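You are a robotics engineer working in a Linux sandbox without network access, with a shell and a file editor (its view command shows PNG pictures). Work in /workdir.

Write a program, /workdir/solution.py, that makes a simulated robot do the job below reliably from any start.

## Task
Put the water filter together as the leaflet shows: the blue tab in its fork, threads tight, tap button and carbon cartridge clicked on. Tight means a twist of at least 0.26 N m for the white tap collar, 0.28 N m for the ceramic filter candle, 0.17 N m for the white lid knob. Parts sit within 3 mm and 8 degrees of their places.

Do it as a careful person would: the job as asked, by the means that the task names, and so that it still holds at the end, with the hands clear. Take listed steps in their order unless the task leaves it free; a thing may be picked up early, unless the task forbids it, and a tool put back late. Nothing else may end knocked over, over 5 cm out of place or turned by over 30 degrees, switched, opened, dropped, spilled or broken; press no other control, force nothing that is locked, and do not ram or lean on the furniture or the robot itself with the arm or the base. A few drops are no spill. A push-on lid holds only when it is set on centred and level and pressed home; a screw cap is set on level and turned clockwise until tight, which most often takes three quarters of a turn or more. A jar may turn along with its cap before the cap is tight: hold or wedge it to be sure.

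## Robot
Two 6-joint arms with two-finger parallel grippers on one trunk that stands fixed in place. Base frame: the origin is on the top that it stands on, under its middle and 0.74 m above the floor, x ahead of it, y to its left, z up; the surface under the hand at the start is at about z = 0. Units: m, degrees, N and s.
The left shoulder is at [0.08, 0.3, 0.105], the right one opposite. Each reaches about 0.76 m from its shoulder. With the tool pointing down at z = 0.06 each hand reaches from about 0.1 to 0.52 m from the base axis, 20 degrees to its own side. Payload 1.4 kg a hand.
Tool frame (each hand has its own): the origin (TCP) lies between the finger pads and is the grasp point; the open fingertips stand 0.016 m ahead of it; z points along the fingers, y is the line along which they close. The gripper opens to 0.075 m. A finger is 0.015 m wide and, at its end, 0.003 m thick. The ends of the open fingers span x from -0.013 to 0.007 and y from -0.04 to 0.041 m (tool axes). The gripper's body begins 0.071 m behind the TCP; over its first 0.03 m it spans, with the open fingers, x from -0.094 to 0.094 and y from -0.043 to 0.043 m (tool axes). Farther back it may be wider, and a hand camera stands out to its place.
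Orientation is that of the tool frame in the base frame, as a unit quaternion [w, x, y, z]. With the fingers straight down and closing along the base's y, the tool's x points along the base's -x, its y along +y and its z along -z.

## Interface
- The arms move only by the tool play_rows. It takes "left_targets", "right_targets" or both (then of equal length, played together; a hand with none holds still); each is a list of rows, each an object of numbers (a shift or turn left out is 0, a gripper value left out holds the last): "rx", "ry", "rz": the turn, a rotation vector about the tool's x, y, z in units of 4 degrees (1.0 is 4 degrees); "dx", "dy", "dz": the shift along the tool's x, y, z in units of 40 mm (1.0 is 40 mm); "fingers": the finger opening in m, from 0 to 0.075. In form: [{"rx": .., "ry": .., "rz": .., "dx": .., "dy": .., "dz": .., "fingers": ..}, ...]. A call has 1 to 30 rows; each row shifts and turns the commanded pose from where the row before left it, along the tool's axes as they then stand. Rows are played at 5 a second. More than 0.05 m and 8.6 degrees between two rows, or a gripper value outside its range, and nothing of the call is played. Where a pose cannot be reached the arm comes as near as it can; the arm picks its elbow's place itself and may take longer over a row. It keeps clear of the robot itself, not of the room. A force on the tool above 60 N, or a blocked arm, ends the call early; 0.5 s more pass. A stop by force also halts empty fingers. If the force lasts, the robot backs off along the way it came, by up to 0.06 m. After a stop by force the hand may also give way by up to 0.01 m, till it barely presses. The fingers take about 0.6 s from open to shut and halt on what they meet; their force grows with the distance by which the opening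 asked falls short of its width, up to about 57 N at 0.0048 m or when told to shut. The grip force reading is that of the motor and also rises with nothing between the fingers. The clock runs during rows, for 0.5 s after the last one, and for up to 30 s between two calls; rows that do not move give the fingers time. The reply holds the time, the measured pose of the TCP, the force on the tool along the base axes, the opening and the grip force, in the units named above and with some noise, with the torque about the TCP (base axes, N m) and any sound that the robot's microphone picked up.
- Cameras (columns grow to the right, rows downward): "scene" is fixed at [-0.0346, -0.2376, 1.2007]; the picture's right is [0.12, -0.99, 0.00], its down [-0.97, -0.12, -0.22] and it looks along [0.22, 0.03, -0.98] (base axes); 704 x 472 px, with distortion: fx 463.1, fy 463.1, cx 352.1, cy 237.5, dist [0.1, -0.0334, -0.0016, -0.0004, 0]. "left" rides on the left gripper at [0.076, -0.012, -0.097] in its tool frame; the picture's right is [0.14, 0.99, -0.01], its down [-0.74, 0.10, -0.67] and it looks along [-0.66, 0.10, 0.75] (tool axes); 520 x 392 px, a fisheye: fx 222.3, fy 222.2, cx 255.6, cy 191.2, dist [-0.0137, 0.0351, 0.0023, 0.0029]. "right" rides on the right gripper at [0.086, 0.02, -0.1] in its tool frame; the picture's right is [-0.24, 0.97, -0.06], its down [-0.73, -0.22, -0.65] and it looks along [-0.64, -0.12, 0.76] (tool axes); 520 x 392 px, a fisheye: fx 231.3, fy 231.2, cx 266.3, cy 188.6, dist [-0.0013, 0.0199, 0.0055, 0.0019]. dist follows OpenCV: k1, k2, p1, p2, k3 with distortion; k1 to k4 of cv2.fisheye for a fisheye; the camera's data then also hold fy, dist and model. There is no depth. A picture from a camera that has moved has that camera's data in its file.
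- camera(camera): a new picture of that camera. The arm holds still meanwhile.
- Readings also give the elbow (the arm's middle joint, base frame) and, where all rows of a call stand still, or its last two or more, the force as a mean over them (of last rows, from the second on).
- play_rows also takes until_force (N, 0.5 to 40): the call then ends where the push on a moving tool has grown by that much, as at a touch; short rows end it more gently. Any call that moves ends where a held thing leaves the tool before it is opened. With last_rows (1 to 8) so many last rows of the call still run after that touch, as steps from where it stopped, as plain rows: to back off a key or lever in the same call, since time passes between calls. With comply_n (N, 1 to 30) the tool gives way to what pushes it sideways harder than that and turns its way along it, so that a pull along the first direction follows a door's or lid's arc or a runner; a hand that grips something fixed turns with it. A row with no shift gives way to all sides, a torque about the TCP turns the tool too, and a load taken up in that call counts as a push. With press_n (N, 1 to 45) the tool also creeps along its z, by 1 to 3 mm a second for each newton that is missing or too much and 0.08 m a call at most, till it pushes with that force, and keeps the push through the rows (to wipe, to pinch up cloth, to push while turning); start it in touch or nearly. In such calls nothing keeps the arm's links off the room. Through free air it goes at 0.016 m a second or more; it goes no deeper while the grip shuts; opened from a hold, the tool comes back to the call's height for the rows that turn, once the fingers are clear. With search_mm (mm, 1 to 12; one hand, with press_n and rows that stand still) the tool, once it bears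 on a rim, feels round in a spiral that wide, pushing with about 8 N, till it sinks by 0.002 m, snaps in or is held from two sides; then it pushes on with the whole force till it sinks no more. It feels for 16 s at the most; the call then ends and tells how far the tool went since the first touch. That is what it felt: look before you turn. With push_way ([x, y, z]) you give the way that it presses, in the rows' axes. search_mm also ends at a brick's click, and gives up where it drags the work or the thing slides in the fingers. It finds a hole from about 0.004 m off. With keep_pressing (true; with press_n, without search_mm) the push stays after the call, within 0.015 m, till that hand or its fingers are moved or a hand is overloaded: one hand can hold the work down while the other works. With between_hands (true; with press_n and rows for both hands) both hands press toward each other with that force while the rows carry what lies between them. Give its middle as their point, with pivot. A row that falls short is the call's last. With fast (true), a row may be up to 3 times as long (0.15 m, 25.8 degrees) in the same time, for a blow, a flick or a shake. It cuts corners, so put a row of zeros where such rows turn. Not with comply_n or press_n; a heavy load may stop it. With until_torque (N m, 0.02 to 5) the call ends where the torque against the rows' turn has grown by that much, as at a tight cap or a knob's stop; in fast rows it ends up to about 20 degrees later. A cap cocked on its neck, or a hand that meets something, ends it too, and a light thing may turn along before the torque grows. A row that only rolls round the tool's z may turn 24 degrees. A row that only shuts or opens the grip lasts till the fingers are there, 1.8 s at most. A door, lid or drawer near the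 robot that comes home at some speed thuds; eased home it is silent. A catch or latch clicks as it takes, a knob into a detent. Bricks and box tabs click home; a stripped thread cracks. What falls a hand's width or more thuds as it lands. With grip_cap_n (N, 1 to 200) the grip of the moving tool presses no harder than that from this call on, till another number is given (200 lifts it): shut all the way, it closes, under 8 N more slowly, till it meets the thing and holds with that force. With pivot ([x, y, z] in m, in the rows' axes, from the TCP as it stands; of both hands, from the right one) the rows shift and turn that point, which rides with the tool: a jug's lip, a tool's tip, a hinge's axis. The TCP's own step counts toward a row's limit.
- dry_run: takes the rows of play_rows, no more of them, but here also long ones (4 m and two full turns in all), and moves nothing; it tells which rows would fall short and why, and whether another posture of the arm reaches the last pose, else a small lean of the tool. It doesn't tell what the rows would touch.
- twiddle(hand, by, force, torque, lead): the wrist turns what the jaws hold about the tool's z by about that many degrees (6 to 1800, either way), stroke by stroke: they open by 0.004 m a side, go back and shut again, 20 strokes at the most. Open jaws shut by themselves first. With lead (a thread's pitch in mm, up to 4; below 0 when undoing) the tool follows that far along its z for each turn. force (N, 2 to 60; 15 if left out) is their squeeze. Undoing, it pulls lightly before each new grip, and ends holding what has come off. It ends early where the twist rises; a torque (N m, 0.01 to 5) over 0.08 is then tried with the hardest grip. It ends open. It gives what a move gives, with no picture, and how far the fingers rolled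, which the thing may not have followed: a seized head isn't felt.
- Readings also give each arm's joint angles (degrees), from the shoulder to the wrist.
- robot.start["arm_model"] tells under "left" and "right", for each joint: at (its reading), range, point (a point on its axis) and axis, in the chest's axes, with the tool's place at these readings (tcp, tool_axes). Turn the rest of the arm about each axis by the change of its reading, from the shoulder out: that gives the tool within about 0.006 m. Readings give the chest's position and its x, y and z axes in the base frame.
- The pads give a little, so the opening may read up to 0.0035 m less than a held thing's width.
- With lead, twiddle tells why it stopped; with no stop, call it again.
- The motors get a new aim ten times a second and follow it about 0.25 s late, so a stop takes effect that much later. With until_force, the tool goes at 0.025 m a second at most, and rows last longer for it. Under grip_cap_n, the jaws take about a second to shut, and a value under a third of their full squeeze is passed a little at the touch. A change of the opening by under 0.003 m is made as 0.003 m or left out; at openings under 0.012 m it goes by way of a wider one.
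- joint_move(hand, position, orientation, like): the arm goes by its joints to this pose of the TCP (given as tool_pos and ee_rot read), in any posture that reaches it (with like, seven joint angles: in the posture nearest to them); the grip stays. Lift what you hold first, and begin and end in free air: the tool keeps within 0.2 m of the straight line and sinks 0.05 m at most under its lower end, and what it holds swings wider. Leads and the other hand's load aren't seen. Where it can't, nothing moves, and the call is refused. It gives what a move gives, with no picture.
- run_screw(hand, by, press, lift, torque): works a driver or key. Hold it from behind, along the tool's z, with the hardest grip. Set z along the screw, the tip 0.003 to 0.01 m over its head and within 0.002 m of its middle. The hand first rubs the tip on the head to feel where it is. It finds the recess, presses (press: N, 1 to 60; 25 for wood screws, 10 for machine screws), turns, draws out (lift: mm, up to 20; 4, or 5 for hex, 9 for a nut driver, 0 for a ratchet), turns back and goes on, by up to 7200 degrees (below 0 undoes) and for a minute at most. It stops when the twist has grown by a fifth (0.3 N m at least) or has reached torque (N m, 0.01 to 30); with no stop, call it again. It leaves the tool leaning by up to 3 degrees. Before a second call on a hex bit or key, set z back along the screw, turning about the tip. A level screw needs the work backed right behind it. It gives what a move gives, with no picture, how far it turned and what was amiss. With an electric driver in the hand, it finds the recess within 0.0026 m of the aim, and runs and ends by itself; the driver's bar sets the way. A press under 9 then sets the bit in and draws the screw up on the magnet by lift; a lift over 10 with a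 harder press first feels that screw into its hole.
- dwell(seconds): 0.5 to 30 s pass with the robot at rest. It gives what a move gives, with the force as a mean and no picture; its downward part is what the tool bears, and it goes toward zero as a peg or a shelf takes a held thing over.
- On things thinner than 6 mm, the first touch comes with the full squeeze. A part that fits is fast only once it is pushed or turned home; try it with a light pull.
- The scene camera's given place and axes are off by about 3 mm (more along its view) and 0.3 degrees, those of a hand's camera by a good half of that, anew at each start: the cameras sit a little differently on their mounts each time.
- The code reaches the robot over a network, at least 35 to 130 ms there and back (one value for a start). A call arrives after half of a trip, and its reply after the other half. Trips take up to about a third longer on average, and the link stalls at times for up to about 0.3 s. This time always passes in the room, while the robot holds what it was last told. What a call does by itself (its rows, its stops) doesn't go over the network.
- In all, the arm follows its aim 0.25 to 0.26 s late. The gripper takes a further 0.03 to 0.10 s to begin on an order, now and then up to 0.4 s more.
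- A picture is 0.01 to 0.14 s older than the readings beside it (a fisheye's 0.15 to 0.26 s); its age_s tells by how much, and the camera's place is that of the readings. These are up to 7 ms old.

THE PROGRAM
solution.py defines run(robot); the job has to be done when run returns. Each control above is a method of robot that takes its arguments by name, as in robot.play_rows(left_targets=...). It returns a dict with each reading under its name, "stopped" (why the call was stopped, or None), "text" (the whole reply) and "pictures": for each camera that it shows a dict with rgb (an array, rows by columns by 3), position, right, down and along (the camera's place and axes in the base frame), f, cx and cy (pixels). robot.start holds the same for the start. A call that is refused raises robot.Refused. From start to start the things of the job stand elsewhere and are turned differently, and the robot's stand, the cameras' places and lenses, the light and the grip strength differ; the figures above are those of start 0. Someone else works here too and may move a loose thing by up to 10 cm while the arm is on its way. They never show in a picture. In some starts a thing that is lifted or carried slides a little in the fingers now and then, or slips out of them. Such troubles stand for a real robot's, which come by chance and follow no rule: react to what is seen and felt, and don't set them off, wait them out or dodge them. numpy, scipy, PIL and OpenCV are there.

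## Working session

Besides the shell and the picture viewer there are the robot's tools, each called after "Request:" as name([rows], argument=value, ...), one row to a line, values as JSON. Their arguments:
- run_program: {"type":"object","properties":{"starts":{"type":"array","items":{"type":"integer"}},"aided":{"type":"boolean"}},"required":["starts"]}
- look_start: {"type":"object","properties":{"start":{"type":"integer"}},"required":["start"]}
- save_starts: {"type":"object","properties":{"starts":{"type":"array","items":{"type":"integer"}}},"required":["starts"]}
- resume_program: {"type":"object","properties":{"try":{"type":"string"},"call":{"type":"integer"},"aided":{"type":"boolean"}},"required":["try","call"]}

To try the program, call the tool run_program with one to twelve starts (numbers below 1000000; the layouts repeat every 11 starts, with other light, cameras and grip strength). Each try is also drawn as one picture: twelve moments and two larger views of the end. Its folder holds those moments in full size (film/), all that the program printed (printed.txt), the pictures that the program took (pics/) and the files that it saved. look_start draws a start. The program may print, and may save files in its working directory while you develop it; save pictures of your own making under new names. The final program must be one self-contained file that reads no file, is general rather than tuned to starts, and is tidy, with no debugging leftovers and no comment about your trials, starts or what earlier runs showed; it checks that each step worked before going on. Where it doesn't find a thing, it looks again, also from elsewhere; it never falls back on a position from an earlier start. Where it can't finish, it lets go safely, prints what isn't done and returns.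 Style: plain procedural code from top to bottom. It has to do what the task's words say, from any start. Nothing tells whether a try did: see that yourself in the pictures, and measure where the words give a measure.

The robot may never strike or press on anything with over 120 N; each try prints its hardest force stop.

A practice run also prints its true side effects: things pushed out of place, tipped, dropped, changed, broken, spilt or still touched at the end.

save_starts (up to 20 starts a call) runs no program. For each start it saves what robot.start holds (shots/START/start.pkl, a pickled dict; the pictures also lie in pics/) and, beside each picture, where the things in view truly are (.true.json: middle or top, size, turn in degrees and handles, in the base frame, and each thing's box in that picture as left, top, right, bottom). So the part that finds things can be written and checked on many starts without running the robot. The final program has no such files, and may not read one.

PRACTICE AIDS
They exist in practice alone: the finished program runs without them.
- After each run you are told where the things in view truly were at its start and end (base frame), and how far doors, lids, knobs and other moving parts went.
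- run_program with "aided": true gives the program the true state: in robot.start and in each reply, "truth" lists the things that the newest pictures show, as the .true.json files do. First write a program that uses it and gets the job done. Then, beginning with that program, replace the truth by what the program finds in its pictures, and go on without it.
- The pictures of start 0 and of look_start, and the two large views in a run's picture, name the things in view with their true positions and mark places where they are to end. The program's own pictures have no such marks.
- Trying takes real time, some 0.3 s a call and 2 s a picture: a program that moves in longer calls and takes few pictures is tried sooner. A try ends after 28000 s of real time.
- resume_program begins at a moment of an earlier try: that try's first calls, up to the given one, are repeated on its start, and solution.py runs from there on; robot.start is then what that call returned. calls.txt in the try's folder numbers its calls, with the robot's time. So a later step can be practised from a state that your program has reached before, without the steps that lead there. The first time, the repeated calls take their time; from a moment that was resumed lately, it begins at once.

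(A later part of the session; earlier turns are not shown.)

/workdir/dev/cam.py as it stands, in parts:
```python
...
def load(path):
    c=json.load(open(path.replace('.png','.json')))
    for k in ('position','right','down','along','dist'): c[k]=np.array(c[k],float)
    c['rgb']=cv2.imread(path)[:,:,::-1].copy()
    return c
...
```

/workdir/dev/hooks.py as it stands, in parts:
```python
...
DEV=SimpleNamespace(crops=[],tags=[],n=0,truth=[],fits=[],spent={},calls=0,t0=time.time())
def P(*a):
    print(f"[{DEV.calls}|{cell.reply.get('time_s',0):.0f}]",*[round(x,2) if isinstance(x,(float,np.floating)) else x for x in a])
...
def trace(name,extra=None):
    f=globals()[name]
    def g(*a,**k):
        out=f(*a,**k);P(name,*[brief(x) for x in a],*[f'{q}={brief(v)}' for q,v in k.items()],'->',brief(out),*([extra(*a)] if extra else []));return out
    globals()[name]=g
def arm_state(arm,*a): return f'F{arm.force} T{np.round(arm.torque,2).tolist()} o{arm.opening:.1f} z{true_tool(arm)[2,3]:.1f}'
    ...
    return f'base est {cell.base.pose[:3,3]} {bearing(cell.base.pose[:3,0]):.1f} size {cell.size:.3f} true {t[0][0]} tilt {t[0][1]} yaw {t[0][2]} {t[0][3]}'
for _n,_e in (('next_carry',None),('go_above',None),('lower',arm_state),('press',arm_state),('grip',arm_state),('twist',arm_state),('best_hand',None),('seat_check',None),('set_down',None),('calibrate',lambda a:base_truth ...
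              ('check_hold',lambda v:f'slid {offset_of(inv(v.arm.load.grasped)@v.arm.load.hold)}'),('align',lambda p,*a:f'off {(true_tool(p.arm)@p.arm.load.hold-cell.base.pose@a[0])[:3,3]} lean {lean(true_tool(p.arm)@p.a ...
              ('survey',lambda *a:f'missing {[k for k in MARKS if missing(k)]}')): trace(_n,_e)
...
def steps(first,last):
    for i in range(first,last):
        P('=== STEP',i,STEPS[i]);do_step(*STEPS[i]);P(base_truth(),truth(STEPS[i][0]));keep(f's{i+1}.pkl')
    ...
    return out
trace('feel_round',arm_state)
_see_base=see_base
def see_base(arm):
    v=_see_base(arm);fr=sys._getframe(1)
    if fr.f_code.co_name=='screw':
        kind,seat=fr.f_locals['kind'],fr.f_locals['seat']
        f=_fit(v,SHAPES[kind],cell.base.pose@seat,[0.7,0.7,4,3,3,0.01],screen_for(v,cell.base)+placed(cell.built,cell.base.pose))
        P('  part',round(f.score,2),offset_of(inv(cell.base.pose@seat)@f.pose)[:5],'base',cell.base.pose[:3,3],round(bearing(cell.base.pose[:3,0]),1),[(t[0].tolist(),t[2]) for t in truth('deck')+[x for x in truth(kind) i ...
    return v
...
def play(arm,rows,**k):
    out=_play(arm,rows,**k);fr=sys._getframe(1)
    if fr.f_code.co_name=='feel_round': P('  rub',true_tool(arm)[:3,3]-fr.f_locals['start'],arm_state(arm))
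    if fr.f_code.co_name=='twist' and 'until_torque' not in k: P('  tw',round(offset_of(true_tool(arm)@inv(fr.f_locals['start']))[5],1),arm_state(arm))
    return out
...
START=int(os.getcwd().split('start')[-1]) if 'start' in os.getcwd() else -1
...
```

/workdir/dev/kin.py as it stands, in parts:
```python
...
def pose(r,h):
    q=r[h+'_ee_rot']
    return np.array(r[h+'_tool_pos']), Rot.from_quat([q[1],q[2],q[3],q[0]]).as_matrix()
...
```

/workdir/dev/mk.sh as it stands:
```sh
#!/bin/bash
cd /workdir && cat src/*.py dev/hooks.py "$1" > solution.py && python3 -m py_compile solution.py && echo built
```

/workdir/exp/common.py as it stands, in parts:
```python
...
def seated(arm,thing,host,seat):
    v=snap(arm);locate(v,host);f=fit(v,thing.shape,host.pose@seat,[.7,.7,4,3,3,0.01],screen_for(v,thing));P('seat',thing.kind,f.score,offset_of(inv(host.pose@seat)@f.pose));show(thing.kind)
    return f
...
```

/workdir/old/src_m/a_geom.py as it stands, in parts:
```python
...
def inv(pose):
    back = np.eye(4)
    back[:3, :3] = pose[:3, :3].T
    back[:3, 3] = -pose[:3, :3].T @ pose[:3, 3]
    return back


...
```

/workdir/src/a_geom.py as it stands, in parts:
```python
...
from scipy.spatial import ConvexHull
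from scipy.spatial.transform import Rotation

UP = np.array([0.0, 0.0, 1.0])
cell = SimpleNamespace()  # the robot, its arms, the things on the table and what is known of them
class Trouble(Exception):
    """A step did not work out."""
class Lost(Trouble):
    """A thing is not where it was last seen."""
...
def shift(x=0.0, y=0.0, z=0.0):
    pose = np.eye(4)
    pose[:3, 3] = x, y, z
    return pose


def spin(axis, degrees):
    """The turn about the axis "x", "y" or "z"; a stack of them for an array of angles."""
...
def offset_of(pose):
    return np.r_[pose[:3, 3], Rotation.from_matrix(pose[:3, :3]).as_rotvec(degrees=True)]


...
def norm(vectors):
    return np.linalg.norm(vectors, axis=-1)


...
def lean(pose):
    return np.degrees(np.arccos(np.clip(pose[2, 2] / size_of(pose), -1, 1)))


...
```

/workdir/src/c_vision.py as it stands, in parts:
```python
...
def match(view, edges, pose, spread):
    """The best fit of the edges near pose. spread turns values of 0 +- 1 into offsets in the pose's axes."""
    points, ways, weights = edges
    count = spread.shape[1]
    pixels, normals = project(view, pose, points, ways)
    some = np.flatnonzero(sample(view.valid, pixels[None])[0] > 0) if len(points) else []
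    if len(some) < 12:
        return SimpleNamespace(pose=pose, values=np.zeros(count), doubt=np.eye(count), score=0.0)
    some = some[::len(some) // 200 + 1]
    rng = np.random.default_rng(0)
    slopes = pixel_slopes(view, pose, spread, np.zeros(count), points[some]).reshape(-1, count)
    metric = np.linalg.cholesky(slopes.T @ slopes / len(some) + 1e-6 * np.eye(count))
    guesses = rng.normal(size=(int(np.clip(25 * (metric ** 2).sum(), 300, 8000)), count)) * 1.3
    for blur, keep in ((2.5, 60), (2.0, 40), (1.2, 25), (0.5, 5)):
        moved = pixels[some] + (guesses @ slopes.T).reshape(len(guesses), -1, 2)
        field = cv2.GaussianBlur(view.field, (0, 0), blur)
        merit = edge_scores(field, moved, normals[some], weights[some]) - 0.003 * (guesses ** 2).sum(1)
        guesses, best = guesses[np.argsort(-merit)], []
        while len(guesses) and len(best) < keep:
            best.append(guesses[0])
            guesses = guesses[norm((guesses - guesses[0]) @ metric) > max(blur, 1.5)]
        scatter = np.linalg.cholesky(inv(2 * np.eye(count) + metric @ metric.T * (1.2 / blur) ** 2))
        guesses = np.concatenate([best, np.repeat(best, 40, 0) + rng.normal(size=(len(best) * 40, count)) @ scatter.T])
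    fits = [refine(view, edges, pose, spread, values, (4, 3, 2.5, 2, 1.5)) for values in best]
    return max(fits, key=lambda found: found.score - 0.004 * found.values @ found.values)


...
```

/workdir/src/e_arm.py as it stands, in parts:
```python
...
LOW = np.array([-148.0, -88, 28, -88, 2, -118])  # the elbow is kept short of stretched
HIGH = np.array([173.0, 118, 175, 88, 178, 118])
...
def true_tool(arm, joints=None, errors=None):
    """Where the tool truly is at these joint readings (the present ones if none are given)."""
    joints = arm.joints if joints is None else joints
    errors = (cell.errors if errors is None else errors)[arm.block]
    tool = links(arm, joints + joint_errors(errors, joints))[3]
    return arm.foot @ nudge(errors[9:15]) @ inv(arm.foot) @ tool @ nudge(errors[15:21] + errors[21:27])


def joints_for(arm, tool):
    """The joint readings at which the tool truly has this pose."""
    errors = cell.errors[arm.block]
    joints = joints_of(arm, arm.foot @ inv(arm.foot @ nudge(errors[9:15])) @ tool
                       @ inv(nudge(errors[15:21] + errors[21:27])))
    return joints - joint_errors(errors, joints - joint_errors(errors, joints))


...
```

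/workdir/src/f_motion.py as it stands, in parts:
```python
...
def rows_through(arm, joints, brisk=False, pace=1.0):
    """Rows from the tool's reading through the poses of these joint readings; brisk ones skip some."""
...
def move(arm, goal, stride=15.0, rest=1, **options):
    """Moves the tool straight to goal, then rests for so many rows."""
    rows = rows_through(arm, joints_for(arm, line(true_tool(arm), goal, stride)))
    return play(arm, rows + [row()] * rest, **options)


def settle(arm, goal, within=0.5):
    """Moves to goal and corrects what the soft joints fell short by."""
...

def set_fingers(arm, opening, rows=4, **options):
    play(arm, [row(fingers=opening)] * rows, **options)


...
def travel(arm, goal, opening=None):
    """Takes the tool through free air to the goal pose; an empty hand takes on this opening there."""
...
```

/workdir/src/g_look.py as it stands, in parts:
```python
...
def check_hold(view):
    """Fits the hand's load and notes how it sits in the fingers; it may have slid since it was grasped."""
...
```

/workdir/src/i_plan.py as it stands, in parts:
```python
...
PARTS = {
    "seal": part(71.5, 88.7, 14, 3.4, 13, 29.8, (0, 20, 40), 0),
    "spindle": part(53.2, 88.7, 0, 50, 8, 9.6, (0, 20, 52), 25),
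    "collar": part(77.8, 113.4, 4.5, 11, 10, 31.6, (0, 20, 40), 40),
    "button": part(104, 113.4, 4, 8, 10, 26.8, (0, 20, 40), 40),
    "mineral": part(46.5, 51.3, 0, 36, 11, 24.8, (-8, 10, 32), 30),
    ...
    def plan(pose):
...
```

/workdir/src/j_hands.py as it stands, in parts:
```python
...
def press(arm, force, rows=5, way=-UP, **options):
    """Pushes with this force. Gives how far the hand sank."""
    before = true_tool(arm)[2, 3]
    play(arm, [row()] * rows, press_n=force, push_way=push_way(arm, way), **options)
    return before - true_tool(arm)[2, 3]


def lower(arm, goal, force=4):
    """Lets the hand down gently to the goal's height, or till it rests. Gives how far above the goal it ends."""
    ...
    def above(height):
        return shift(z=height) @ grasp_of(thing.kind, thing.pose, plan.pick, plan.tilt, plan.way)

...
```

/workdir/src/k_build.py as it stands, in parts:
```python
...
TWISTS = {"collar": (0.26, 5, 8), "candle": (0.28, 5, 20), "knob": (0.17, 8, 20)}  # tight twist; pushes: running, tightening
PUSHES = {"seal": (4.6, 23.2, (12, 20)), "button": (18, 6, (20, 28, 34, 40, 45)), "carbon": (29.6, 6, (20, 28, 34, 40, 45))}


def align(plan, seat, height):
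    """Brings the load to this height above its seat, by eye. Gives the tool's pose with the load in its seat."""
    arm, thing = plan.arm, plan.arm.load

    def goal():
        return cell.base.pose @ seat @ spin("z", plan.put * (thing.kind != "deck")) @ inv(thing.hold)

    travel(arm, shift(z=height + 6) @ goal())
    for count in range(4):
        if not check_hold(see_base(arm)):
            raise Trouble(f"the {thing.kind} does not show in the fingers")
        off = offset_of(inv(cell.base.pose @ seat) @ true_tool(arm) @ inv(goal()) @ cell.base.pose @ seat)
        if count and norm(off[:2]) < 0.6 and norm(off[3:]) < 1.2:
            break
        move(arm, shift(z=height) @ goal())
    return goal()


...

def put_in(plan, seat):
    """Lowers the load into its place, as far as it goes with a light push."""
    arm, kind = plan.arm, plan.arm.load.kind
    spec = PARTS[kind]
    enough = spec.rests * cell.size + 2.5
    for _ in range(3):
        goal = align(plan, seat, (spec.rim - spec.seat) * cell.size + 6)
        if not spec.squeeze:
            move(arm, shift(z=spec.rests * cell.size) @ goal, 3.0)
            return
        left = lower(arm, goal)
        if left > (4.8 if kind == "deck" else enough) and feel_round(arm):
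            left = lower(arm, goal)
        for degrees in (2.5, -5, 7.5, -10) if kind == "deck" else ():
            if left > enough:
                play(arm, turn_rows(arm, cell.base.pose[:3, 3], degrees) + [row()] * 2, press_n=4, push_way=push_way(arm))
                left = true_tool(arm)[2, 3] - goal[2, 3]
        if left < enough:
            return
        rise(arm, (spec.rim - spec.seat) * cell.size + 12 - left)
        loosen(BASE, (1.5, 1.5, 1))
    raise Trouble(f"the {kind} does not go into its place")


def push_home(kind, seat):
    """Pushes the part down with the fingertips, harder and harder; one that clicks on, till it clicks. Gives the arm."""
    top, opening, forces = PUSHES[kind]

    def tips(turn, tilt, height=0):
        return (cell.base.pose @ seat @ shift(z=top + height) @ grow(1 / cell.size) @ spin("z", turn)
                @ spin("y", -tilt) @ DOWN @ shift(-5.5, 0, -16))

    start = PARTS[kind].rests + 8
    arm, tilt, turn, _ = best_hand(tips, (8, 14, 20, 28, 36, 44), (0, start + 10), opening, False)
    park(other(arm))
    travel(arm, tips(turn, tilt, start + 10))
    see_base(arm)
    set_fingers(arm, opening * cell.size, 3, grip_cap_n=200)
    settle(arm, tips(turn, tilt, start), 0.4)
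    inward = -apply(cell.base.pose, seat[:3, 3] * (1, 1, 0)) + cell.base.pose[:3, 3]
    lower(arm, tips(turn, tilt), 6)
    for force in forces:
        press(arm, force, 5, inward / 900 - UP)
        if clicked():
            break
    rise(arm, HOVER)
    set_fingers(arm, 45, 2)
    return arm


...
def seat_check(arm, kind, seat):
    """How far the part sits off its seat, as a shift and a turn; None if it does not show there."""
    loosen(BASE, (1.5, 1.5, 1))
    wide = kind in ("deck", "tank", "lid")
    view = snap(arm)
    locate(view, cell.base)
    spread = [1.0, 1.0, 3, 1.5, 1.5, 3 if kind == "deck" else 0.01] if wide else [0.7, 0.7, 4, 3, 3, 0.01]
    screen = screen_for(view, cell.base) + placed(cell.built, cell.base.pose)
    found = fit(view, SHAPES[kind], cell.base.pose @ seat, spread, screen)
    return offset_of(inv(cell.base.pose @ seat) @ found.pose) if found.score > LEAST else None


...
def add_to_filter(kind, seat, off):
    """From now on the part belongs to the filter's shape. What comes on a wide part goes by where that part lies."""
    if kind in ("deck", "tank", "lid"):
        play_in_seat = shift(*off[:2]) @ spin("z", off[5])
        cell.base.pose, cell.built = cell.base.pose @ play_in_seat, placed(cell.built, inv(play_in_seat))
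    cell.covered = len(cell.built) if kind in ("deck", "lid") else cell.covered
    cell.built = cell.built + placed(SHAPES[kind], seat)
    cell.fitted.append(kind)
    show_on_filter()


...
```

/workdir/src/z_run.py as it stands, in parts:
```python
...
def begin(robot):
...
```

```bash
cd /workdir && python3 - <<'E'
p='src/k_build.py';s=open(p).read()
a=s.index('def align(');b=s.index('def push_home(')
s=s[:a]+'''def seated(arm, seat):
    """The tool's pose with its load in the seat."""
    return cell.base.pose @ seat @ inv(arm.load.hold)


def off_seat(arm, seat):
    """Looks how the load stands off the seat: a shift and a turn in the seat's axes."""
    if not check_hold(see_base(arm)):
        raise Trouble(f"the {arm.load.kind} does not show in the fingers")
    return offset_of(inv(cell.base.pose @ seat) @ true_tool(arm) @ arm.load.hold)


def align(arm, seat, height):
    """Brings the load to this height above the seat, by eye."""
    for count in range(4):
        off = off_seat(arm, seat)
        if count and norm(off[:2]) < 0.5 and norm(off[3:]) < 1 and (arm.load.kind != "deck" or abs(off[5]) < 0.3):
            break
        hop(arm, shift(z=height + 3 * (count == 0)) @ seated(arm, seat))


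def goes_in(offs):
    """For offsets from a seat (x, y, turn): the chances that the part's rim, and that the deck's tab, go in."""
    return expit(5 - 4.5 * norm(offs[..., :2])), expit(5 - 4.5 * np.abs(offs[..., 1] + 1.7 * offs[..., 2]))


def felt_side(arm, seat, free_force, free_torque):
    """Toward which side a wide load is off, by where it bears on the rim: a vector in the seat's axes."""
    lever = (true_tool(arm) - true_tool(arm) @ arm.load.hold)[:3, 3]
    force = arm.force - free_force
    bears = np.cross(UP, 1000 * (arm.torque - free_torque) + np.cross(lever, force)) / max(force[2], 2)
    side = (inv(cell.base.pose @ seat)[:3, :3] @ bears)[:2] / max(norm(bears), 60)
    return side * (-1 if arm.load.kind == "tank" else 1)


def peck(arm, seat):
    """Sets the load down again and again, each time where it is likeliest to go in, till it does."""
    kind, spec = arm.load.kind, PARTS[arm.load.kind]
    counts = np.array([1, 1, kind == "deck"])
    errors = np.random.default_rng(0).standard_t(4, (2000, 3)) * (1.0, 1.0, 0.5) * counts  # that the eye may make
    belief = np.ones(len(errors))
    for _ in range(16):
        free = arm.force, arm.torque
        if lower(arm, seated(arm, seat)) < spec.rests * cell.size + 2.5:
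            return
        side = felt_side(arm, seat, *free) * (kind in WIDE)
        landed = off_seat(arm, seat)[[0, 1, 5]] * counts
        offs = landed + errors
        rim, tab = goes_in(offs)
        belief *= (1.1 - rim) * np.exp(2 * offs[:, :2] @ side / norm(offs[:, :2])) + counts[2] * rim * (1 - tab) * np.exp(2 * side[0])
        aims = -errors[np.argsort(-belief)[:900:3]]
        rim, tab = goes_in(aims[:, None] + errors)
        x, y, turn = aims[((rim * tab ** counts[2]) @ belief).argmax()] - landed
        place = cell.base.pose @ seat
        hop(arm, place @ shift(x, y, 7) @ spin("z", turn) @ inv(place) @ true_tool(arm))
    raise Trouble(f"the {kind} does not go into its place")


def put_in(arm, seat):
    """Lowers the load into its place, as far as it goes with a light push."""
    spec = PARTS[arm.load.kind]
    height = (spec.rim - spec.seat) * cell.size + 4
    travel(arm, shift(z=height + 9) @ seated(arm, seat))
    if arm.load.kind == "tank":  # it passes the candles with room to spare, and the deck shows only from lower down
        height = 10
        settle(arm, shift(z=true_tool(arm)[2, 3] - seated(arm, seat)[2, 3]) @ seated(arm, seat), 2)
        if lower(arm, shift(z=height + 25) @ seated(arm, seat)) > 5:
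            raise Lost("the tank does not pass the candles")
    align(arm, seat, height)
    if spec.squeeze:
        peck(arm, seat)
    else:
        move(arm, shift(z=spec.rests * cell.size) @ seated(arm, seat), 3.0)


def turn_rows(arm, centre, degrees):
    """Rows that swing the tool round an upright axis."""
    count = int(abs(degrees) / 8) + 1
    turns = shift(*centre) @ spin("z", np.arange(1, count + 1) * degrees / count) @ shift(*-centre)
    return rows_through(arm, joints_for(arm, turns @ true_tool(arm)))


'''+s[b:]
s=s.replace('''    put_in(plan, seat)
''','''    put_in(arm, seat @ spin("z", plan.put * (kind != "deck")))
''')
s=s.replace('''PUSHES = {''','''WIDE = ("deck", "tank", "lid")
PUSHES = {''')
s=s.replace('''    wide = kind in ("deck", "tank", "lid")
''','').replace('] if wide else [','] if kind in WIDE else [').replace('if kind in ("deck", "tank", "lid"):','if kind in WIDE:')
open(p,'w').write(s)
p='src/a_geom.py';s=open(p).read()
s=s.replace('from scipy.spatial.transform import Rotation\n','from scipy.spatial.transform import Rotation\nfrom scipy.special import expit\n')
open(p,'w').write(s)
p='src/f_motion.py';s=open(p).read()
s=s.replace('''def set_fingers(''','''def hop(arm, goal):
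    """Goes to a near goal from above. All joints come in the same way each time, so their friction and play repeat."""
    up, over, down = joints_for(arm, np.array([shift(z=9) @ true_tool(arm), shift(z=9) @ goal, goal]))
    swung = np.clip([up, over + (0.8, 0, 0, 0, 2, 1.5), over, down], LOW, HIGH)
    play(arm, rows_through(arm, swung[[0, 1, 1, 2, 3, 3]]))


def set_fingers(''')
open(p,'w').write(s)
p='dev/hooks.py';s=open(p).read()
s=s.replace("trace('feel_round',arm_state)\n","trace('off_seat');trace('felt_side')\n")
s=s.replace("""    if fr.f_code.co_name=='feel_round': P('  rub',true_tool(arm)[:3,3]-fr.f_locals['start'],arm_state(arm))
""","")
s=s.replace(""",('align',lambda p,*a:f'off {(true_tool(p.arm)@p.arm.load.hold-cell.base.pose@a[0])[:3,3]} lean {lean(true_tool(p.arm)@p.arm.load.hold):.1f}')""","")
s=s.replace("('lower',arm_state),('press',arm_state),","('lower',arm_state),")
s+='''_peck=peck
def peck(arm,seat):
    _peck(arm,seat)
    P('IN by readings',offset_of(inv(cell.base.pose@seat)@true_tool(arm)@arm.load.hold))
    if DEV.more: off_seat(arm,seat)
DEV.more=True
'''
open(p,'w').write(s)
E
grep -n "def lower" -A10 src/j_hands.py
```

```text
19:def lower(arm, goal, force=4):
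20-    """Lets the hand down gently to the goal's height, or till it rests. Gives how far above the goal it ends."""
21-    for _ in range(6):
22-        left = true_tool(arm)[2, 3] - goal[2, 3]
23-        rows = int(np.clip(left / 2 + 3, 4, 30))
24-        sunk = press(arm, force, rows)
25-        if left - sunk < 0.5 or sunk < 0.2 * rows:
26-            break
27-    return true_tool(arm)[2, 3] - goal[2, 3]
28-
29-
```

```bash
cd /workdir && python3 - <<'E'
p='src/k_build.py';s=open(p).read()
s=s.replace('''        height = 10
        settle(arm, shift(z=true_tool(arm)[2, 3] - seated(arm, seat)[2, 3]) @ seated(arm, seat), 2)
        if lower(arm, shift(z=height + 25) @ seated(arm, seat)) > 5:
            raise Lost("the tank does not pass the candles")
''','''        settle(arm, shift(z=height + 9) @ seated(arm, seat), 2)
        height = 10
        if press(arm, 4, 30) < 65:
            raise Lost("the tank does not pass the candles")
''')
s=s.replace('''    errors = np.random.default_rng(0).standard_t(4, (2000, 3)) * (1.0, 1.0, 0.5) * counts  # that the eye may make
''','''    rng = np.random.default_rng(0)
    errors = rng.standard_t(4, (2000, 3)) * (1.0, 1.0, 0.5) * counts  # that the eye may make
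''')
s=s.replace("aims = -errors[np.argsort(-belief)[:900:3]]","aims = -rng.choice(errors, 300, p=belief / belief.sum())")
open(p,'w').write(s)
E
cat > exp/e26.py <<'E'
def experiment(robot):
    begin(robot)
    steps(6,7)
    if START in (4,2): steps(7,8);steps(10,11);steps(13,14)
    steps(16,19)
ATTEMPTS=2
E
dev/mk.sh exp/e26.py
```

```text
built
```

Request:
run_program(starts=[1,2,4,7], aided=true)

```text
start 1: the program ran to its end; ended at 396 s after 210 calls; force stops 0; side effects: none; picture: runs/033_start1/film.png
truly, at the start (base frame, m): filter base middle [0.375, -0.085, 0.055], turned -92.0 degrees; red tap seal middle [0.402, -0.522, -0.007], turned -153.0 degrees; tap spindle middle [0.152, 0.049, 0.021], turned 112.0 degrees; mineral stone cartridge middle [0.315, 0.079, 0.011], turned -59.0 degrees; candle deck middle [0.494, 0.333, 0.013], turned -74.0 degrees; black rubber washer middle [0.318, -0.426, -0.007], turned -156.0 degrees; blue mesh sleeve middle [0.539, 0.001, 0.025], turned -160.0 degrees; black rubber washer middle [0.121, 0.121, -0.007], turned 76.0 degrees; blue mesh sleeve middle [0.228, -0.465, 0.025], turned 158.0 degrees; black rubber washer middle [0.189, -0.243, -0.007], turned 2.0 degrees; blue mesh sleeve middle [0.496, -0.498, 0.025], turned 3.0 degrees; clear upper tank middle [0.477, 0.133, 0.049], turned -70.0 degrees; blue filter lid middle [0.481, -0.332, 0.014], turned -141.0 degrees; white tap collar middle [0.118, 0.215, 0.001], turned 51.0 degrees; blue tap button middle [0.26, 0.262, 0.0], turned -105.0 degrees; black carbon cartridge middle [0.263, 0.35, 0.005], turned 139.0 degrees
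truly, at the end (base frame, m): filter base middle [0.375, -0.083, 0.055], turned -93.0 degrees; red tap seal middle [0.402, -0.522, -0.007], turned -153.0 degrees; tap spindle middle [0.152, 0.049, 0.021], turned 112.0 degrees; mineral stone cartridge middle [0.315, 0.079, 0.011], turned -59.0 degrees; candle deck middle [0.4, -0.088, 0.126], turned -93.0 degrees; black rubber washer middle [0.318, -0.426, -0.007], turned -156.0 degrees; blue mesh sleeve middle [0.539, 0.001, 0.025], turned -160.0 degrees; black rubber washer middle [0.121, 0.121, -0.007], turned 76.0 degrees; blue mesh sleeve middle [0.228, -0.465, 0.025], turned 158.0 degrees; black rubber washer middle [0.189, -0.243, -0.007], turned 2.0 degrees; blue mesh sleeve middle [0.496, -0.498, 0.025], turned 3.0 degrees; clear upper tank middle [0.401, -0.076, 0.175], turned -72.0 degrees; blue filter lid middle [0.4, -0.076, 0.249], turned -108.0 degrees; white tap collar middle [0.118, 0.215, 0.001], turned 51.0 degrees; blue tap button middle [0.26, 0.262, 0.0], turned -105.0 degrees; black carbon cartridge middle [0.263, 0.35, 0.005], turned 139.0 degrees

start 2: the program ran to its end; ended at 325 s after 151 calls; force stops 0; side effects: filter candle2 is still touched; picture: runs/033_start2/film.png
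truly, at the start (base frame, m): filter base middle [0.363, 0.059, 0.055], turned -97.0 degrees; red tap seal middle [0.322, -0.067, -0.001], turned -79.0 degrees; tap spindle middle [0.164, 0.047, 0.024], turned 4.0 degrees; mineral stone cartridge middle [0.503, 0.117, 0.015], turned -28.0 degrees; candle deck middle [0.465, -0.134, 0.017], turned -71.0 degrees; black rubber washer middle [0.287, -0.167, -0.001], turned 15.0 degrees; blue mesh sleeve middle [0.109, 0.188, 0.028], turned 135.0 degrees; black rubber washer middle [0.173, -0.008, -0.001], turned -139.0 degrees; blue mesh sleeve middle [0.278, -0.311, 0.028], turned 27.0 degrees; black rubber washer middle [0.255, -0.23, -0.001], turned -100.0 degrees; blue mesh sleeve middle [0.101, -0.067, 0.028], turned 83.0 degrees; clear upper tank middle [0.425, 0.285, 0.049], turned -77.0 degrees; blue filter lid middle [0.645, 0.426, 0.018], turned -172.0 degrees; white tap collar middle [0.092, 0.417, 0.006], turned 143.0 degrees; blue tap button middle [0.23, 0.219, 0.005], turned -95.0 degrees; black carbon cartridge middle [0.389, 0.541, 0.01], turned -3.0 degrees
truly, at the end (base frame, m): filter base middle [0.383, 0.073, 0.055], turned -107.0 degrees; red tap seal middle [0.322, -0.067, -0.001], turned -79.0 degrees; tap spindle middle [0.164, 0.047, 0.024], turned 4.0 degrees; mineral stone cartridge middle [0.503, 0.117, 0.015], turned -28.0 degrees; candle deck middle [0.404, 0.063, 0.119], turned -107.0 degrees; black rubber washer middle [0.287, -0.167, -0.001], turned 15.0 degrees; black rubber washer middle [0.434, 0.044, 0.119], turned -118.0 degrees; blue mesh sleeve middle [0.278, -0.311, 0.028], turned 27.0 degrees; black rubber washer middle [0.255, -0.23, -0.001], turned -100.0 degrees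; blue mesh sleeve middle [0.101, -0.067, 0.028], turned 83.0 degrees; clear upper tank middle [0.425, 0.285, 0.049], turned -77.0 degrees; blue filter lid middle [0.645, 0.426, 0.018], turned -172.0 degrees; white tap collar middle [0.092, 0.417, 0.006], turned 143.0 degrees; blue tap button middle [0.23, 0.219, 0.005], turned -95.0 degrees; black carbon cartridge middle [0.389, 0.541, 0.01], turned -3.0 degrees; ceramic filter candle middle [0.551, -0.01, 0.014], turned 162.0 degrees
Trouble('the candle could not be fitted')

start 4: the program ran to its end; ended at 334 s after 171 calls; force stops 0; side effects: filter candle1 is still touched; picture: runs/033_start4/film.png
truly, at the start (base frame, m): filter base middle [0.347, 0.131, 0.055], turned -91.0 degrees; red tap seal middle [0.23, 0.504, -0.004], turned 157.0 degrees; tap spindle middle [0.261, 0.635, 0.023], turned -12.0 degrees; mineral stone cartridge middle [0.386, 0.461, 0.013], turned 180.0 degrees; candle deck middle [0.445, -0.06, 0.015], turned -18.0 degrees; black rubber washer middle [0.121, -0.127, -0.004], turned -165.0 degrees; blue mesh sleeve middle [0.159, 0.54, 0.027], turned 58.0 degrees; black rubber washer middle [0.188, 0.046, -0.004], turned 137.0 degrees; blue mesh sleeve middle [0.239, -0.233, 0.027], turned -94.0 degrees; black rubber washer middle [0.352, -0.317, -0.004], turned -153.0 degrees; blue mesh sleeve middle [0.628, -0.153, 0.027], turned -40.0 degrees; clear upper tank middle [0.484, 0.375, 0.049], turned -87.0 degrees; blue filter lid middle [0.441, 0.624, 0.016], turned -83.0 degrees; white tap collar middle [0.361, 0.4, 0.003], turned 71.0 degrees; blue tap button middle [0.232, 0.315, 0.002], turned 1.0 degrees; black carbon cartridge middle [0.343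, 0.344, 0.008], turned 21.0 degrees
truly, at the end (base frame, m): filter base middle [0.416, 0.18, 0.055], turned -174.0 degrees; red tap seal middle [0.23, 0.504, -0.004], turned 157.0 degrees; tap spindle middle [0.261, 0.635, 0.023], turned -12.0 degrees; mineral stone cartridge middle [0.386, 0.461, 0.013], turned 180.0 degrees; candle deck middle [0.414, 0.156, 0.124], turned -174.0 degrees; black rubber washer middle [0.408, 0.118, 0.124], turned 159.0 degrees; blue mesh sleeve middle [0.159, 0.54, 0.027], turned 58.0 degrees; blue mesh sleeve middle [0.239, -0.233, 0.027], turned -94.0 degrees; black rubber washer middle [0.352, -0.317, -0.004], turned -153.0 degrees; blue mesh sleeve middle [0.628, -0.153, 0.027], turned -40.0 degrees; clear upper tank middle [0.484, 0.375, 0.049], turned -87.0 degrees; blue filter lid middle [0.441, 0.624, 0.016], turned -83.0 degrees; white tap collar middle [0.361, 0.4, 0.003], turned 71.0 degrees; blue tap button middle [0.232, 0.315, 0.002], turned 1.0 degrees; black carbon cartridge middle [0.343, 0.344, 0.008], turned 21.0 degrees; ceramic filter candle middle [0.555, 0.202, 0.011], turned 99.0 degrees
Trouble('the candle could not be fitted')

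start 7: the program ran to its end; ended at 136 s after 69 calls; force stops 0; side effects: none; picture: runs/033_start7/film.png
truly, at the start (base frame, m): filter base middle [0.366, 0.205, 0.061], turned -110.0 degrees; red tap seal middle [0.138, 0.043, 0.0], turned -23.0 degrees; tap spindle middle [0.492, 0.26, 0.028], turned 59.0 degrees; mineral stone cartridge middle [0.135, 0.426, 0.017], turned -68.0 degrees; candle deck middle [0.456, -0.036, 0.02], turned -99.0 degrees; black rubber washer middle [0.228, 0.446, 0.0], turned 98.0 degrees; blue mesh sleeve middle [0.394, 0.592, 0.032], turned 59.0 degrees; black rubber washer middle [0.457, -0.215, 0.0], turned 81.0 degrees; blue mesh sleeve middle [0.267, -0.164, 0.032], turned -127.0 degrees; black rubber washer middle [0.336, 0.021, 0.0], turned -161.0 degrees; blue mesh sleeve middle [0.189, -0.253, 0.032], turned -16.0 degrees; clear upper tank middle [0.491, 0.39, 0.055], turned -95.0 degrees; blue filter lid middle [0.689, 0.572, 0.021], turned -67.0 degrees; white tap collar middle [0.308, 0.3, 0.008], turned -58.0 degrees; blue tap button middle [0.167, 0.339, 0.007], turned 124.0 degrees; black carbon cartridge middle [0.259, 0.62, 0.012], turned -8.0 degrees
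truly, at the end (base frame, m): filter base middle [0.366, 0.205, 0.061], turned -110.0 degrees; red tap seal middle [0.138, 0.043, 0.0], turned -23.0 degrees; tap spindle middle [0.492, 0.26, 0.028], turned 59.0 degrees; mineral stone cartridge middle [0.135, 0.426, 0.017], turned -68.0 degrees; candle deck middle [0.388, 0.191, 0.13], turned -110.0 degrees; black rubber washer middle [0.228, 0.446, 0.0], turned 98.0 degrees; blue mesh sleeve middle [0.394, 0.592, 0.032], turned 59.0 degrees; black rubber washer middle [0.457, -0.215, 0.0], turned 81.0 degrees; blue mesh sleeve middle [0.267, -0.164, 0.032], turned -127.0 degrees; black rubber washer middle [0.336, 0.021, 0.0], turned -161.0 degrees; blue mesh sleeve middle [0.189, -0.253, 0.032], turned -16.0 degrees; clear upper tank middle [0.392, 0.202, 0.177], turned -115.0 degrees; blue filter lid middle [0.689, 0.572, 0.021], turned -67.0 degrees; white tap collar middle [0.308, 0.3, 0.008], turned -58.0 degrees; blue tap button middle [0.167, 0.339, 0.007], turned 124.0 degrees; black carbon cartridge middle [0.259, 0.62, 0.012], turned -8.0 degrees
Trouble('the lid could not be fitted')
```

```bash
cd /workdir && cat > dev/lg.sh <<'E'
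#!/bin/bash
# compact log
grep -v -e check_hold -e KEPT -e '^  File' -e '^    ' /workdir/runs/$1/log.txt | sed -e 's/  */ /g' -e 's/\[ /[/g' -e 's/off_seat \([lr]\)[a-z]* \[[^]]*\] ->/off/' -e 's/lower [a-z]* \[[^]]*\]/lower/' -e 's/felt_side.*->/side/' -e 's/array//g' | cut -c1-${2:-170}
E
chmod +x dev/lg.sh; dev/lg.sh 033_start1; echo; dev/lg.sh 033_start7
```

```text
[5|10] survey {'lid': (1, 0.4, 0.45, [(86.8, (view) -> None missing []
[5|10] === STEP 6 ('deck', 0)
[5|10] next_carry deck [399.5 -79.6 110.4] -> (deck[490. 343. 0.] plan(left w0 t32 50>50 sFalse m33) None)
[16|49] calibrate left -> None base est [399.8 -77.8 -2.5] -92.0 size 0.984 true [375. -85. 55.] tilt 0 yaw -92.0 [-0.009, 0.12]
[18|54] go_above deck[491. 345. -4.] plan(left w0 t32 50>50 sFalse m33) -> True
[21|59] grip left deck 57 0 -> None F[-0.2 -0. 0.1] T[0.01, 0.0, 0.0] o15.6 z34.0
[24|64] off [-1.5 -8.4 30.5 0.3 -0.1 -0.5]
[26|67] off [-0.9 2.6 18.7 0. 0.3 0.8]
[28|69] off [-1.2 0.5 18.7 0.1 0.2 -0.3]
[30|72] off [1.1 -0.2 18.8 -0.1 0.1 -0.3]
[33|79] lower -> 5.1 F[0.1 1. 4.4] T[-0.41, -0.02, -0.14] o15.6 z150.7
[33|79] side [1. 0.2]
[34|79] off [3. 1.8 5.9 0.7 -1.2 0.2]
[37|84] lower -> 0.7 F[0. -1.2 5.7] T[0.37, 0.2, 0.12] o15.6 z146.4
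[37|84] IN by readings [-1.9 0.2 0.8 0.7 -0.8 -0. ]
[38|84] off [-1.5 -0.3 1.4 0.6 -0.7 0. ]
[41|88] seat_check left deck [0. 0. 112.9] -> [-2.3 -1.1 1. 0.1 -0. 0.4]
[41|88] base est [398.6 -75.7 -4.4] -91.2 size 0.989 true [375. -85. 55.] tilt 0 yaw -92.0 [-0.009, 0.12] [(([399., -90., 126.]), 0, -92.0, [0.104, 0.149])]
[41|88] === STEP 16 ('tank', 0)
[41|88] next_carry tank [398.6 -75.7 119.5] -> (tank[477. 132. -4.] plan(right w0 t56 50>140 sFalse m34) None)
[52|108] calibrate right -> None base est [398.7 -76.1 -5.7] -91.2 size 0.991 true [375. -85. 55.] tilt 0 yaw -92.0 [-0.009, 0.12]
[54|112] go_above tank[477. 133. -6.] plan(right w0 t56 50>140 sFalse m34) -> True
[58|117] grip right tank 57 0 -> None F[1.4 1.9 0.3] T[0.05, 0.09, 0.02] o3.4 z107.1
[64|130] off [-4.2 -0.4 36.4 -0.1 0.9 -0.8]
[66|133] off [0.8 0.2 12.6 -0.1 -0.1 0.3]
[68|135] off [0.2 -0.9 10.1 -0.2 0. -0. ]
[70|137] off [-0.9 0.9 10.1 0.4 0. -0.2]
[73|144] lower -> 0.5 F[-3.1 -1.3 3.9] T[-0.19, 0.28, -0.17] o3.1 z231.1
[73|144] IN by readings [1. 0.4 0.4 0.1 -0.3 0.1]
[74|144] off [0.5 -0.5 1.7 -0.5 -0.1 0. ]
[77|146] seat_check right tank [0. 0. 125.2] -> [0.3 -0.4 0.9 -0.2 -0.3 0. ]
[77|146] base est [397.8 -76.3 -6.3] -91.6 size 0.994 true [375. -85. 55.] tilt 0 yaw -92.0 [-0.009, 0.12] [(([401., -78., 175.]), 0, -72.0, [0.116, 0.233])]
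[77|146] === STEP 17 ('lid', 0)
[77|146] next_carry lid [397.8 -76.3 227. ] -> (lid[478. -330. -6.] plan(right w0 t40 0>130 sFalse m34) None)
[79|151] go_above lid[457. -274. -6.] plan(right w0 t40 0>130 sFalse m34) -> False
[79|151] next_carry lid [397.8 -76.3 227. ] -> (lid[457. -274. -6.] plan(right w0 t40 10>130 sFalse m34) None)
[81|154] go_above lid[457. -272. -6.] plan(right w0 t40 10>130 sFalse m34) -> True
[86|161] grip right lid 57 0 -> None F[0.3 0. 0.6] T[-0.14, 0.0, -0.02] o22.1 z32.4
[89|166] off [-3.3 2.8 20.8 -0.5 0. -0. ]
[91|169] off [-0.2 -0.6 12.6 0. 0.4 -0. ]
[93|171] off [-0.6 -0.5 10.5 0.1 0.1 -0.1]
[95|174] off [-0.3 0.2 10.9 -0. 0.1 -0.2]
[96|177] lower -> 0.4 F[0.8 0.4 2.2] T[0.06, -0.05, -0.01] o22.1 z266.3
[96|177] IN by readings [0.9 -0.4 0.5 -0. -0.7 -0. ]
[97|177] off [0.5 -0.4 0.6 -0. 0.1 -0. ]
[100|181] seat_check right lid [0. 0. 234.7] -> [0.2 -0.1 1. -0.1 -0. 0. ]
[100|181] base est [399.2 -78.1 -5.9] -91.7 size 0.993 true [375. -85. 55.] tilt 0 yaw -92.0 [-0.009, 0.12] [(([401., -77., 249.]), 0, -114.0, [0.225, 0.273])]
[100|181] === STEP 18 ('knob', 0)
[100|181] next_carry knob [399.2 -78.1 262. ] -> (knob[180. 14. -6.] plan(right w0 t48 80>160 s70.0 m27) None)
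[104|187] go_above knob[177. 9. -6.] plan(right w0 t48 80>160 s70.0 m27) -> True
[107|192] grip right knob 40 0 -> None F[-0.2 -0. 0.1] T[0.01, 0.01, 0.01] o32.5 z23.1
[110|197] off [1.4 2.1 23. -0.5 -0.7 0.4]
[112|199] off [0.3 -0.4 16.9 0.2 0.5 -0.2]
[114|201] off [0.7 -0.6 15.3 -0. -0. -0.2]
[116|204] off [-1.1 -0.2 16.2 -0.2 0. 0.2]
[119|211] lower -> 11.1 F[-1.6 -1.4 5.9] T[-0.07, 0.12, -0.01] o32.5 z304.4
[119|211] side [-0.2 0.2]
[120|211] off [3.8 0. 12. -0.9 -2. 0.6]
[125|221] lower -> 5.5 F[-1.6 -2.8 5.9] T[0.07, -0.09, -0.03] o32.5 z298.8
[125|221] IN by readings [-2. 0.7 5.6 -0.4 -1.3 0.2]
[126|221] off [-3. 0.8 5.5 0.1 -1. 0.2]
[127|224] twist right knob [398.4 -77.9 262.2] 70.0 -> False F[-6.6 -1.8 10.6] T[-0.15, 0.16, 0.06] o32.5 z297.0
[129|227] best_hand fn [28. 32. 36. 40. 44. 48. 52. 56. 60.] (0 20) 48.4 True -> (right 56.0 170.0 90.0)
[131|231] part 0.41 [-0.3 -0.2 4.6 3.2 3. ] base [398.1 -77.3 -5.7] -91.8 [([400.0, -90.0, 126.0], -91.0)]
[133|237] twist right knob [398.1 -77.3 262.2] 90.0 -> False F[-7.6 -1. 8.1] T[-0.25, 0.04, 0.03] o32.5 z290.2
[135|239] part 0.42 [-0.2 -0.3 4.1 0.1 -1.9] base [398.1 -77.7 -5.8] -91.8 [([400.0, -90.0, 126.0], -92.0)]
[137|246] twist right knob [398.1 -77.7 262.2] 90.0 -> False F[-5.3 -0.3 8.1] T[-0.44, -0.01, 0.03] o32.5 z291.3
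[139|249] part 0.38 [0.5 1.6 3.9 -0.9 -1.6] base [398. -77.9 -5.8] -91.8 [([400.0, -90.0, 126.0], -92.0)]
[141|255] twist right knob [398. -77.9 262.3] 90.0 -> False F[-6.5 -0.8 8.8] T[-0.37, 0.18, 0.04] o32.5 z289.9
[143|257] part 0.37 [0.7 1.4 4.8 -5.7 -4.6] base [398.6 -77.4 -5.8] -91.8 [([400.0, -90.0, 126.0], -92.0)]
[145|263] twist right knob [398.6 -77.4 262.3] 90.0 -> False F[-7.2 0. 10.3] T[-0.37, 0.06, 0.05] o32.5 z291.6
[147|266] part 0.43 [0.3 1. 2.5 -2.5 -5.9] base [398.5 -78.2 -5.8] -91.7 [([400.0, -90.0, 126.0], -92.0)]
[149|273] twist right knob [398.5 -78.2 262.3] 90.0 -> False F[-6. -1. 8.7] T[-0.35, 0.18, 0.03] o32.2 z290.8
[151|275] part 0.4 [-0.1 -0. 2. -2. -6.5] base [398.9 -77.6 -5.8] -91.7 [([400.0, -90.0, 126.0], -92.0)]
[153|281] twist right knob [398.9 -77.6 262.3] 90.0 -> False F[-7.7 -0.3 10.1] T[-0.25, 0.24, 0.08] o32.5 z290.1
[155|283] part 0.47 [-0.1 -0.5 3. -0.3 -2.3] base [399. -77.6 -5.8] -91.7 [([400.0, -90.0, 126.0], -92.0)]
[157|290] twist right knob [399. -77.6 262.3] 90.0 -> False F[-6.4 -0.1 8.5] T[-0.32, 0.01, 0.03] o32.5 z291.1
[159|292] part 0.49 [0.1 -0.2 1.3 -2.2 -7.1] base [397.9 -77.5 -5.8] -91.7 [([400.0, -90.0, 126.0], -92.0)]
[161|300] twist right knob [397.9 -77.5 262.3] 90.0 -> False F[-7. -0.5 8.1] T[-0.28, 0.04, 0.06] o32.5 z290.3
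[163|303] part 0.37 [0.2 0.2 2.2 -0.9 -1.7] base [398.4 -77.7 -5.8] -91.7 [([401.0, -90.0, 126.0], -92.0)]
[165|309] twist right knob [398.4 -77.7 262.3] 90.0 -> False F[-6.3 -0.1 9. ] T[-0.41, 0.11, 0.06] o32.5 z291.1
[167|312] part 0.4 [0.4 0.8 2.7 -5.4 -6.5] base [400. -77.8 -5.8] -91.7 [([401.0, -90.0, 126.0], -92.0)]
[169|317] twist right knob [400. -77.8 262.3] 90.0 -> False F[-8.1 -0.8 9.9] T[-0.23, 0.16, 0.02] o32.5 z291.5
[171|320] part 0.37 [-0. -0.7 2.7 -3. -7.1] base [400.6 -78.5 -5.8] -91.7 [([400.0, -90.0, 126.0], -92.0)]
[173|326] twist right knob [400.6 -78.5 262.3] 90.0 -> False F[-8.3 -0.6 9.9] T[-0.19, 0.25, 0.03] o32.5 z291.3
[175|329] part 0.44 [0.3 0.5 0.6 -0.4 -7.3] base [399.1 -78.2 -5.8] -91.7 [([400.0, -90.0, 126.0], -92.0)]
[177|335] twist right knob [399.1 -78.2 262.3] 90.0 -> False F[-7.1 -0.3 8.8] T[-0.3, 0.08, 0.05] o32.5 z290.9
[179|337] part 0.29 [0.2 0.4 2. -4.9 -6.8] base [399. -78. -5.8] -91.7 [([401.0, -90.0, 126.0], -92.0)]
[181|344] twist right knob [399. -78. 262.3] 90.0 -> False F[-6.6 0. 8.4] T[-0.34, 0.08, 0.05] o32.5 z291.2
[183|346] part 0.34 [0.3 0. 2.2 -2.1 -6.1] base [398.4 -78.3 -5.8] -91.7 [([401.0, -90.0, 126.0], -92.0)]
[185|353] twist right knob [398.4 -78.3 262.4] 90.0 -> False F[-6.4 0.7 9.3] T[-0.47, 0.12, 0.05] o32.5 z291.3
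[187|355] part 0.34 [0.2 0.9 0.3 -4. -1.9] base [399.9 -77.6 -5.8] -91.7 [([401.0, -90.0, 126.0], -92.0)]
[189|362] twist right knob [399.9 -77.6 262.4] 90.0 -> False F[-7.1 0.4 11.1] T[-0.26, 0.09, 0.03] o32.2 z291.1
[191|365] part 0.44 [0.1 -0.1 -0.7 -1.8 -6.4] base [399.4 -77.7 -5.8] -91.7 [([401.0, -90.0, 126.0], -92.0)]
[193|372] twist right knob [399.4 -77.7 262.4] 90.0 -> False F[-8.2 0.1 10.3] T[-0.35, 0.27, 0.08] o32.5 z290.5
[195|374] part 0.22 [-0.3 -0.5 1.2 -2. -6.4] base [399.8 -77.6 -5.9] -91.7 [([401.0, -90.0, 126.0], -92.0)]
[197|376] >> stopped in row 12 (right hand): the torque grew by the amount asked; the commanded pose is now the measured one | stopped in row 12 (right hand)=the torque g
[198|382] tw -84.8 F[-8.2 1.4 13.7] T[-0.45, 0.38, -0.01] o32.5 z289.0
[199|383] tw -88.3 F[-11.8 1.7 16.6] T[-0.57, 0.5, 0.0] o32.5 z287.7
[199|383] twist right knob [399.8 -77.6 262.4] 90.0 -> False F[-11.8 1.7 16.6] T[-0.57, 0.5, 0.0] o32.5 z287.7
[202|386] part 0.35 [-0.2 -0.5 1.1 -1.7 -7.3] base [398.9 -76.2 -5.9] -91.7 [([401.0, -89.0, 126.0], -93.0)]
[204|388] >> stopped in row 3 (right hand): the torque grew by the amount asked; the commanded pose is now the measured one | stopped in row 3 (right hand)=the torque gre
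[205|391] tw -14.4 F[-0.8 -8.3 12.1] T[-0.15, 0.71, 0.43] o32.5 z290.8
[205|391] twist right knob [398.9 -76.2 262.4] 90.0 -> True F[-0.8 -8.3 12.1] T[-0.15, 0.71, 0.43] o32.5 z290.8
[210|396] seat_check right knob [0. 0. 269.8] -> [0.3 0.1 1.4 4. 6.4 -0. ]
[210|396] base est [398.6 -76.6 -5.9] -91.7 size 0.994 true [375. -83. 55.] tilt 0 yaw -93.0 [-0.009, 0.12] []
real 680 cpu 55 {'play_rows': [80, 142, 209], 'camera': [61, 45, 0], 'play_rows+load': [31, 66, 72], 'play_rows+press+load': [15, 78, 38], 'play_rows+press': [23, 267, 78

[5|10] survey {'lid': (1, 0.4, 0.45, [(86.8, (view) -> None missing []
[5|10] === STEP 6 ('deck', 0)
[5|10] next_carry deck [391.2 197.4 108.9] -> (deck[458. -29. 0.] plan(left w0 t28 80>80 sFalse m34) None)
[16|50] calibrate left -> None base est [392.6 202.8 0.2] -110.9 size 0.967 true [366. 205. 61.] tilt 0 yaw -110.0 [-0.002, 0.124]
[18|53] go_above deck[457. -26. 1.] plan(left w0 t28 80>80 sFalse m34) -> True
[20|57] grip left deck 57 0 -> None F[1.2 -1.2 1.3] T[0.07, 0.09, 0.0] o15.6 z37.8
[23|61] off [-1.1 -0. 27.5 -0.1 -0.7 -0. ]
[25|64] off [2.1 -1.7 22.6 -0.2 -0. -0.2]
[27|66] off [0.3 -0.1 18.3 0. 0.1 -0.2]
[29|72] lower -> 6.2 F[1.2 0.9 4.2] T[-0.33, 0.11, -0.09] o15.6 z152.8
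[29|72] side [1. 0.1]
[30|72] off [3.4 2.7 6.1 0.9 -0.6 0.1]
[32|76] lower -> -0.4 F[1.6 -0.8 1.5] T[0.35, 0.49, 0.03] o15.6 z146.3
[32|76] IN by readings [-1.5 -1.8 -0.4 0.5 -0.2 0.3]
[33|76] off [-1.4 -1.5 0.4 0.7 -0.1 0.5]
[36|80] seat_check left deck [0. 0. 112.9] -> [-1.4 -1.3 -0.7 0.3 -0.1 -0.2]
[36|80] base est [392.2 203.7 0.4] -111.1 size 0.966 true [366. 205. 61.] tilt 0 yaw -110.0 [-0.002, 0.124] [(([387., 193., 130.]), 0, -110.0, [0.108, 0.152])]
[36|80] === STEP 16 ('tank', 0)
[36|80] next_carry tank [392.2 203.7 121.4] -> (tank[489. 385. 0.] plan(left w0 t56 20>110 sFalse m34) None)
[40|86] go_above tank[493. 388. 0.] plan(left w0 t56 20>110 sFalse m34) -> True
[43|91] grip left tank 57 0 -> None F[0.1 0.3 0.5] T[0.02, -0.06, -0.01] o3.0 z109.9
[49|104] off [-0.2 2.4 36.1 0.5 0.2 -0.5]
[51|107] off [0.5 -1. 12.5 -0.4 0.1 0.2]
[53|109] off [-0.5 -0.3 10.5 0.1 0.1 -0.3]
[55|112] off [0.9 0.2 10.3 0.1 -0.2 0. ]
[58|119] lower -> 0.5 F[-2. 0.9 5.6] T[-0.01, 0.73, -0.19] o3.0 z231.8
[58|119] IN by readings [0.8 -0.1 0.6 -0.1 -0.6 -0.1]
[59|119] off [0.8 0.1 1.2 -0.2 -0.5 0.1]
[62|123] seat_check left tank [0. 0. 125.2] -> [-0.2 -0.1 0.6 -0.2 -0.1 -0. ]
[62|123] base est [392.1 200.9 -0.4] -110.9 size 0.971 true [366. 205. 61.] tilt 0 yaw -110.0 [-0.002, 0.124] [(([392., 202., 177.]), 0, -115.0, [0.12, 0.234])]
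[62|123] === STEP 17 ('lid', 0)
lid: no hand can bring the lid to its place
[69|136] survey (lid) -> None missing ['seal']
lid: no hand can bring the lid to its place
Traceback (most recent call last):
<run_path>.Trouble: the lid could not be fitted
real 176 cpu 43 {'play_rows': [26, 41, 83], 'camera': [22, 16, 0], 'play_rows+load': [15, 32, 35], 'play_rows+press+load': [6, 19, 18]}
```

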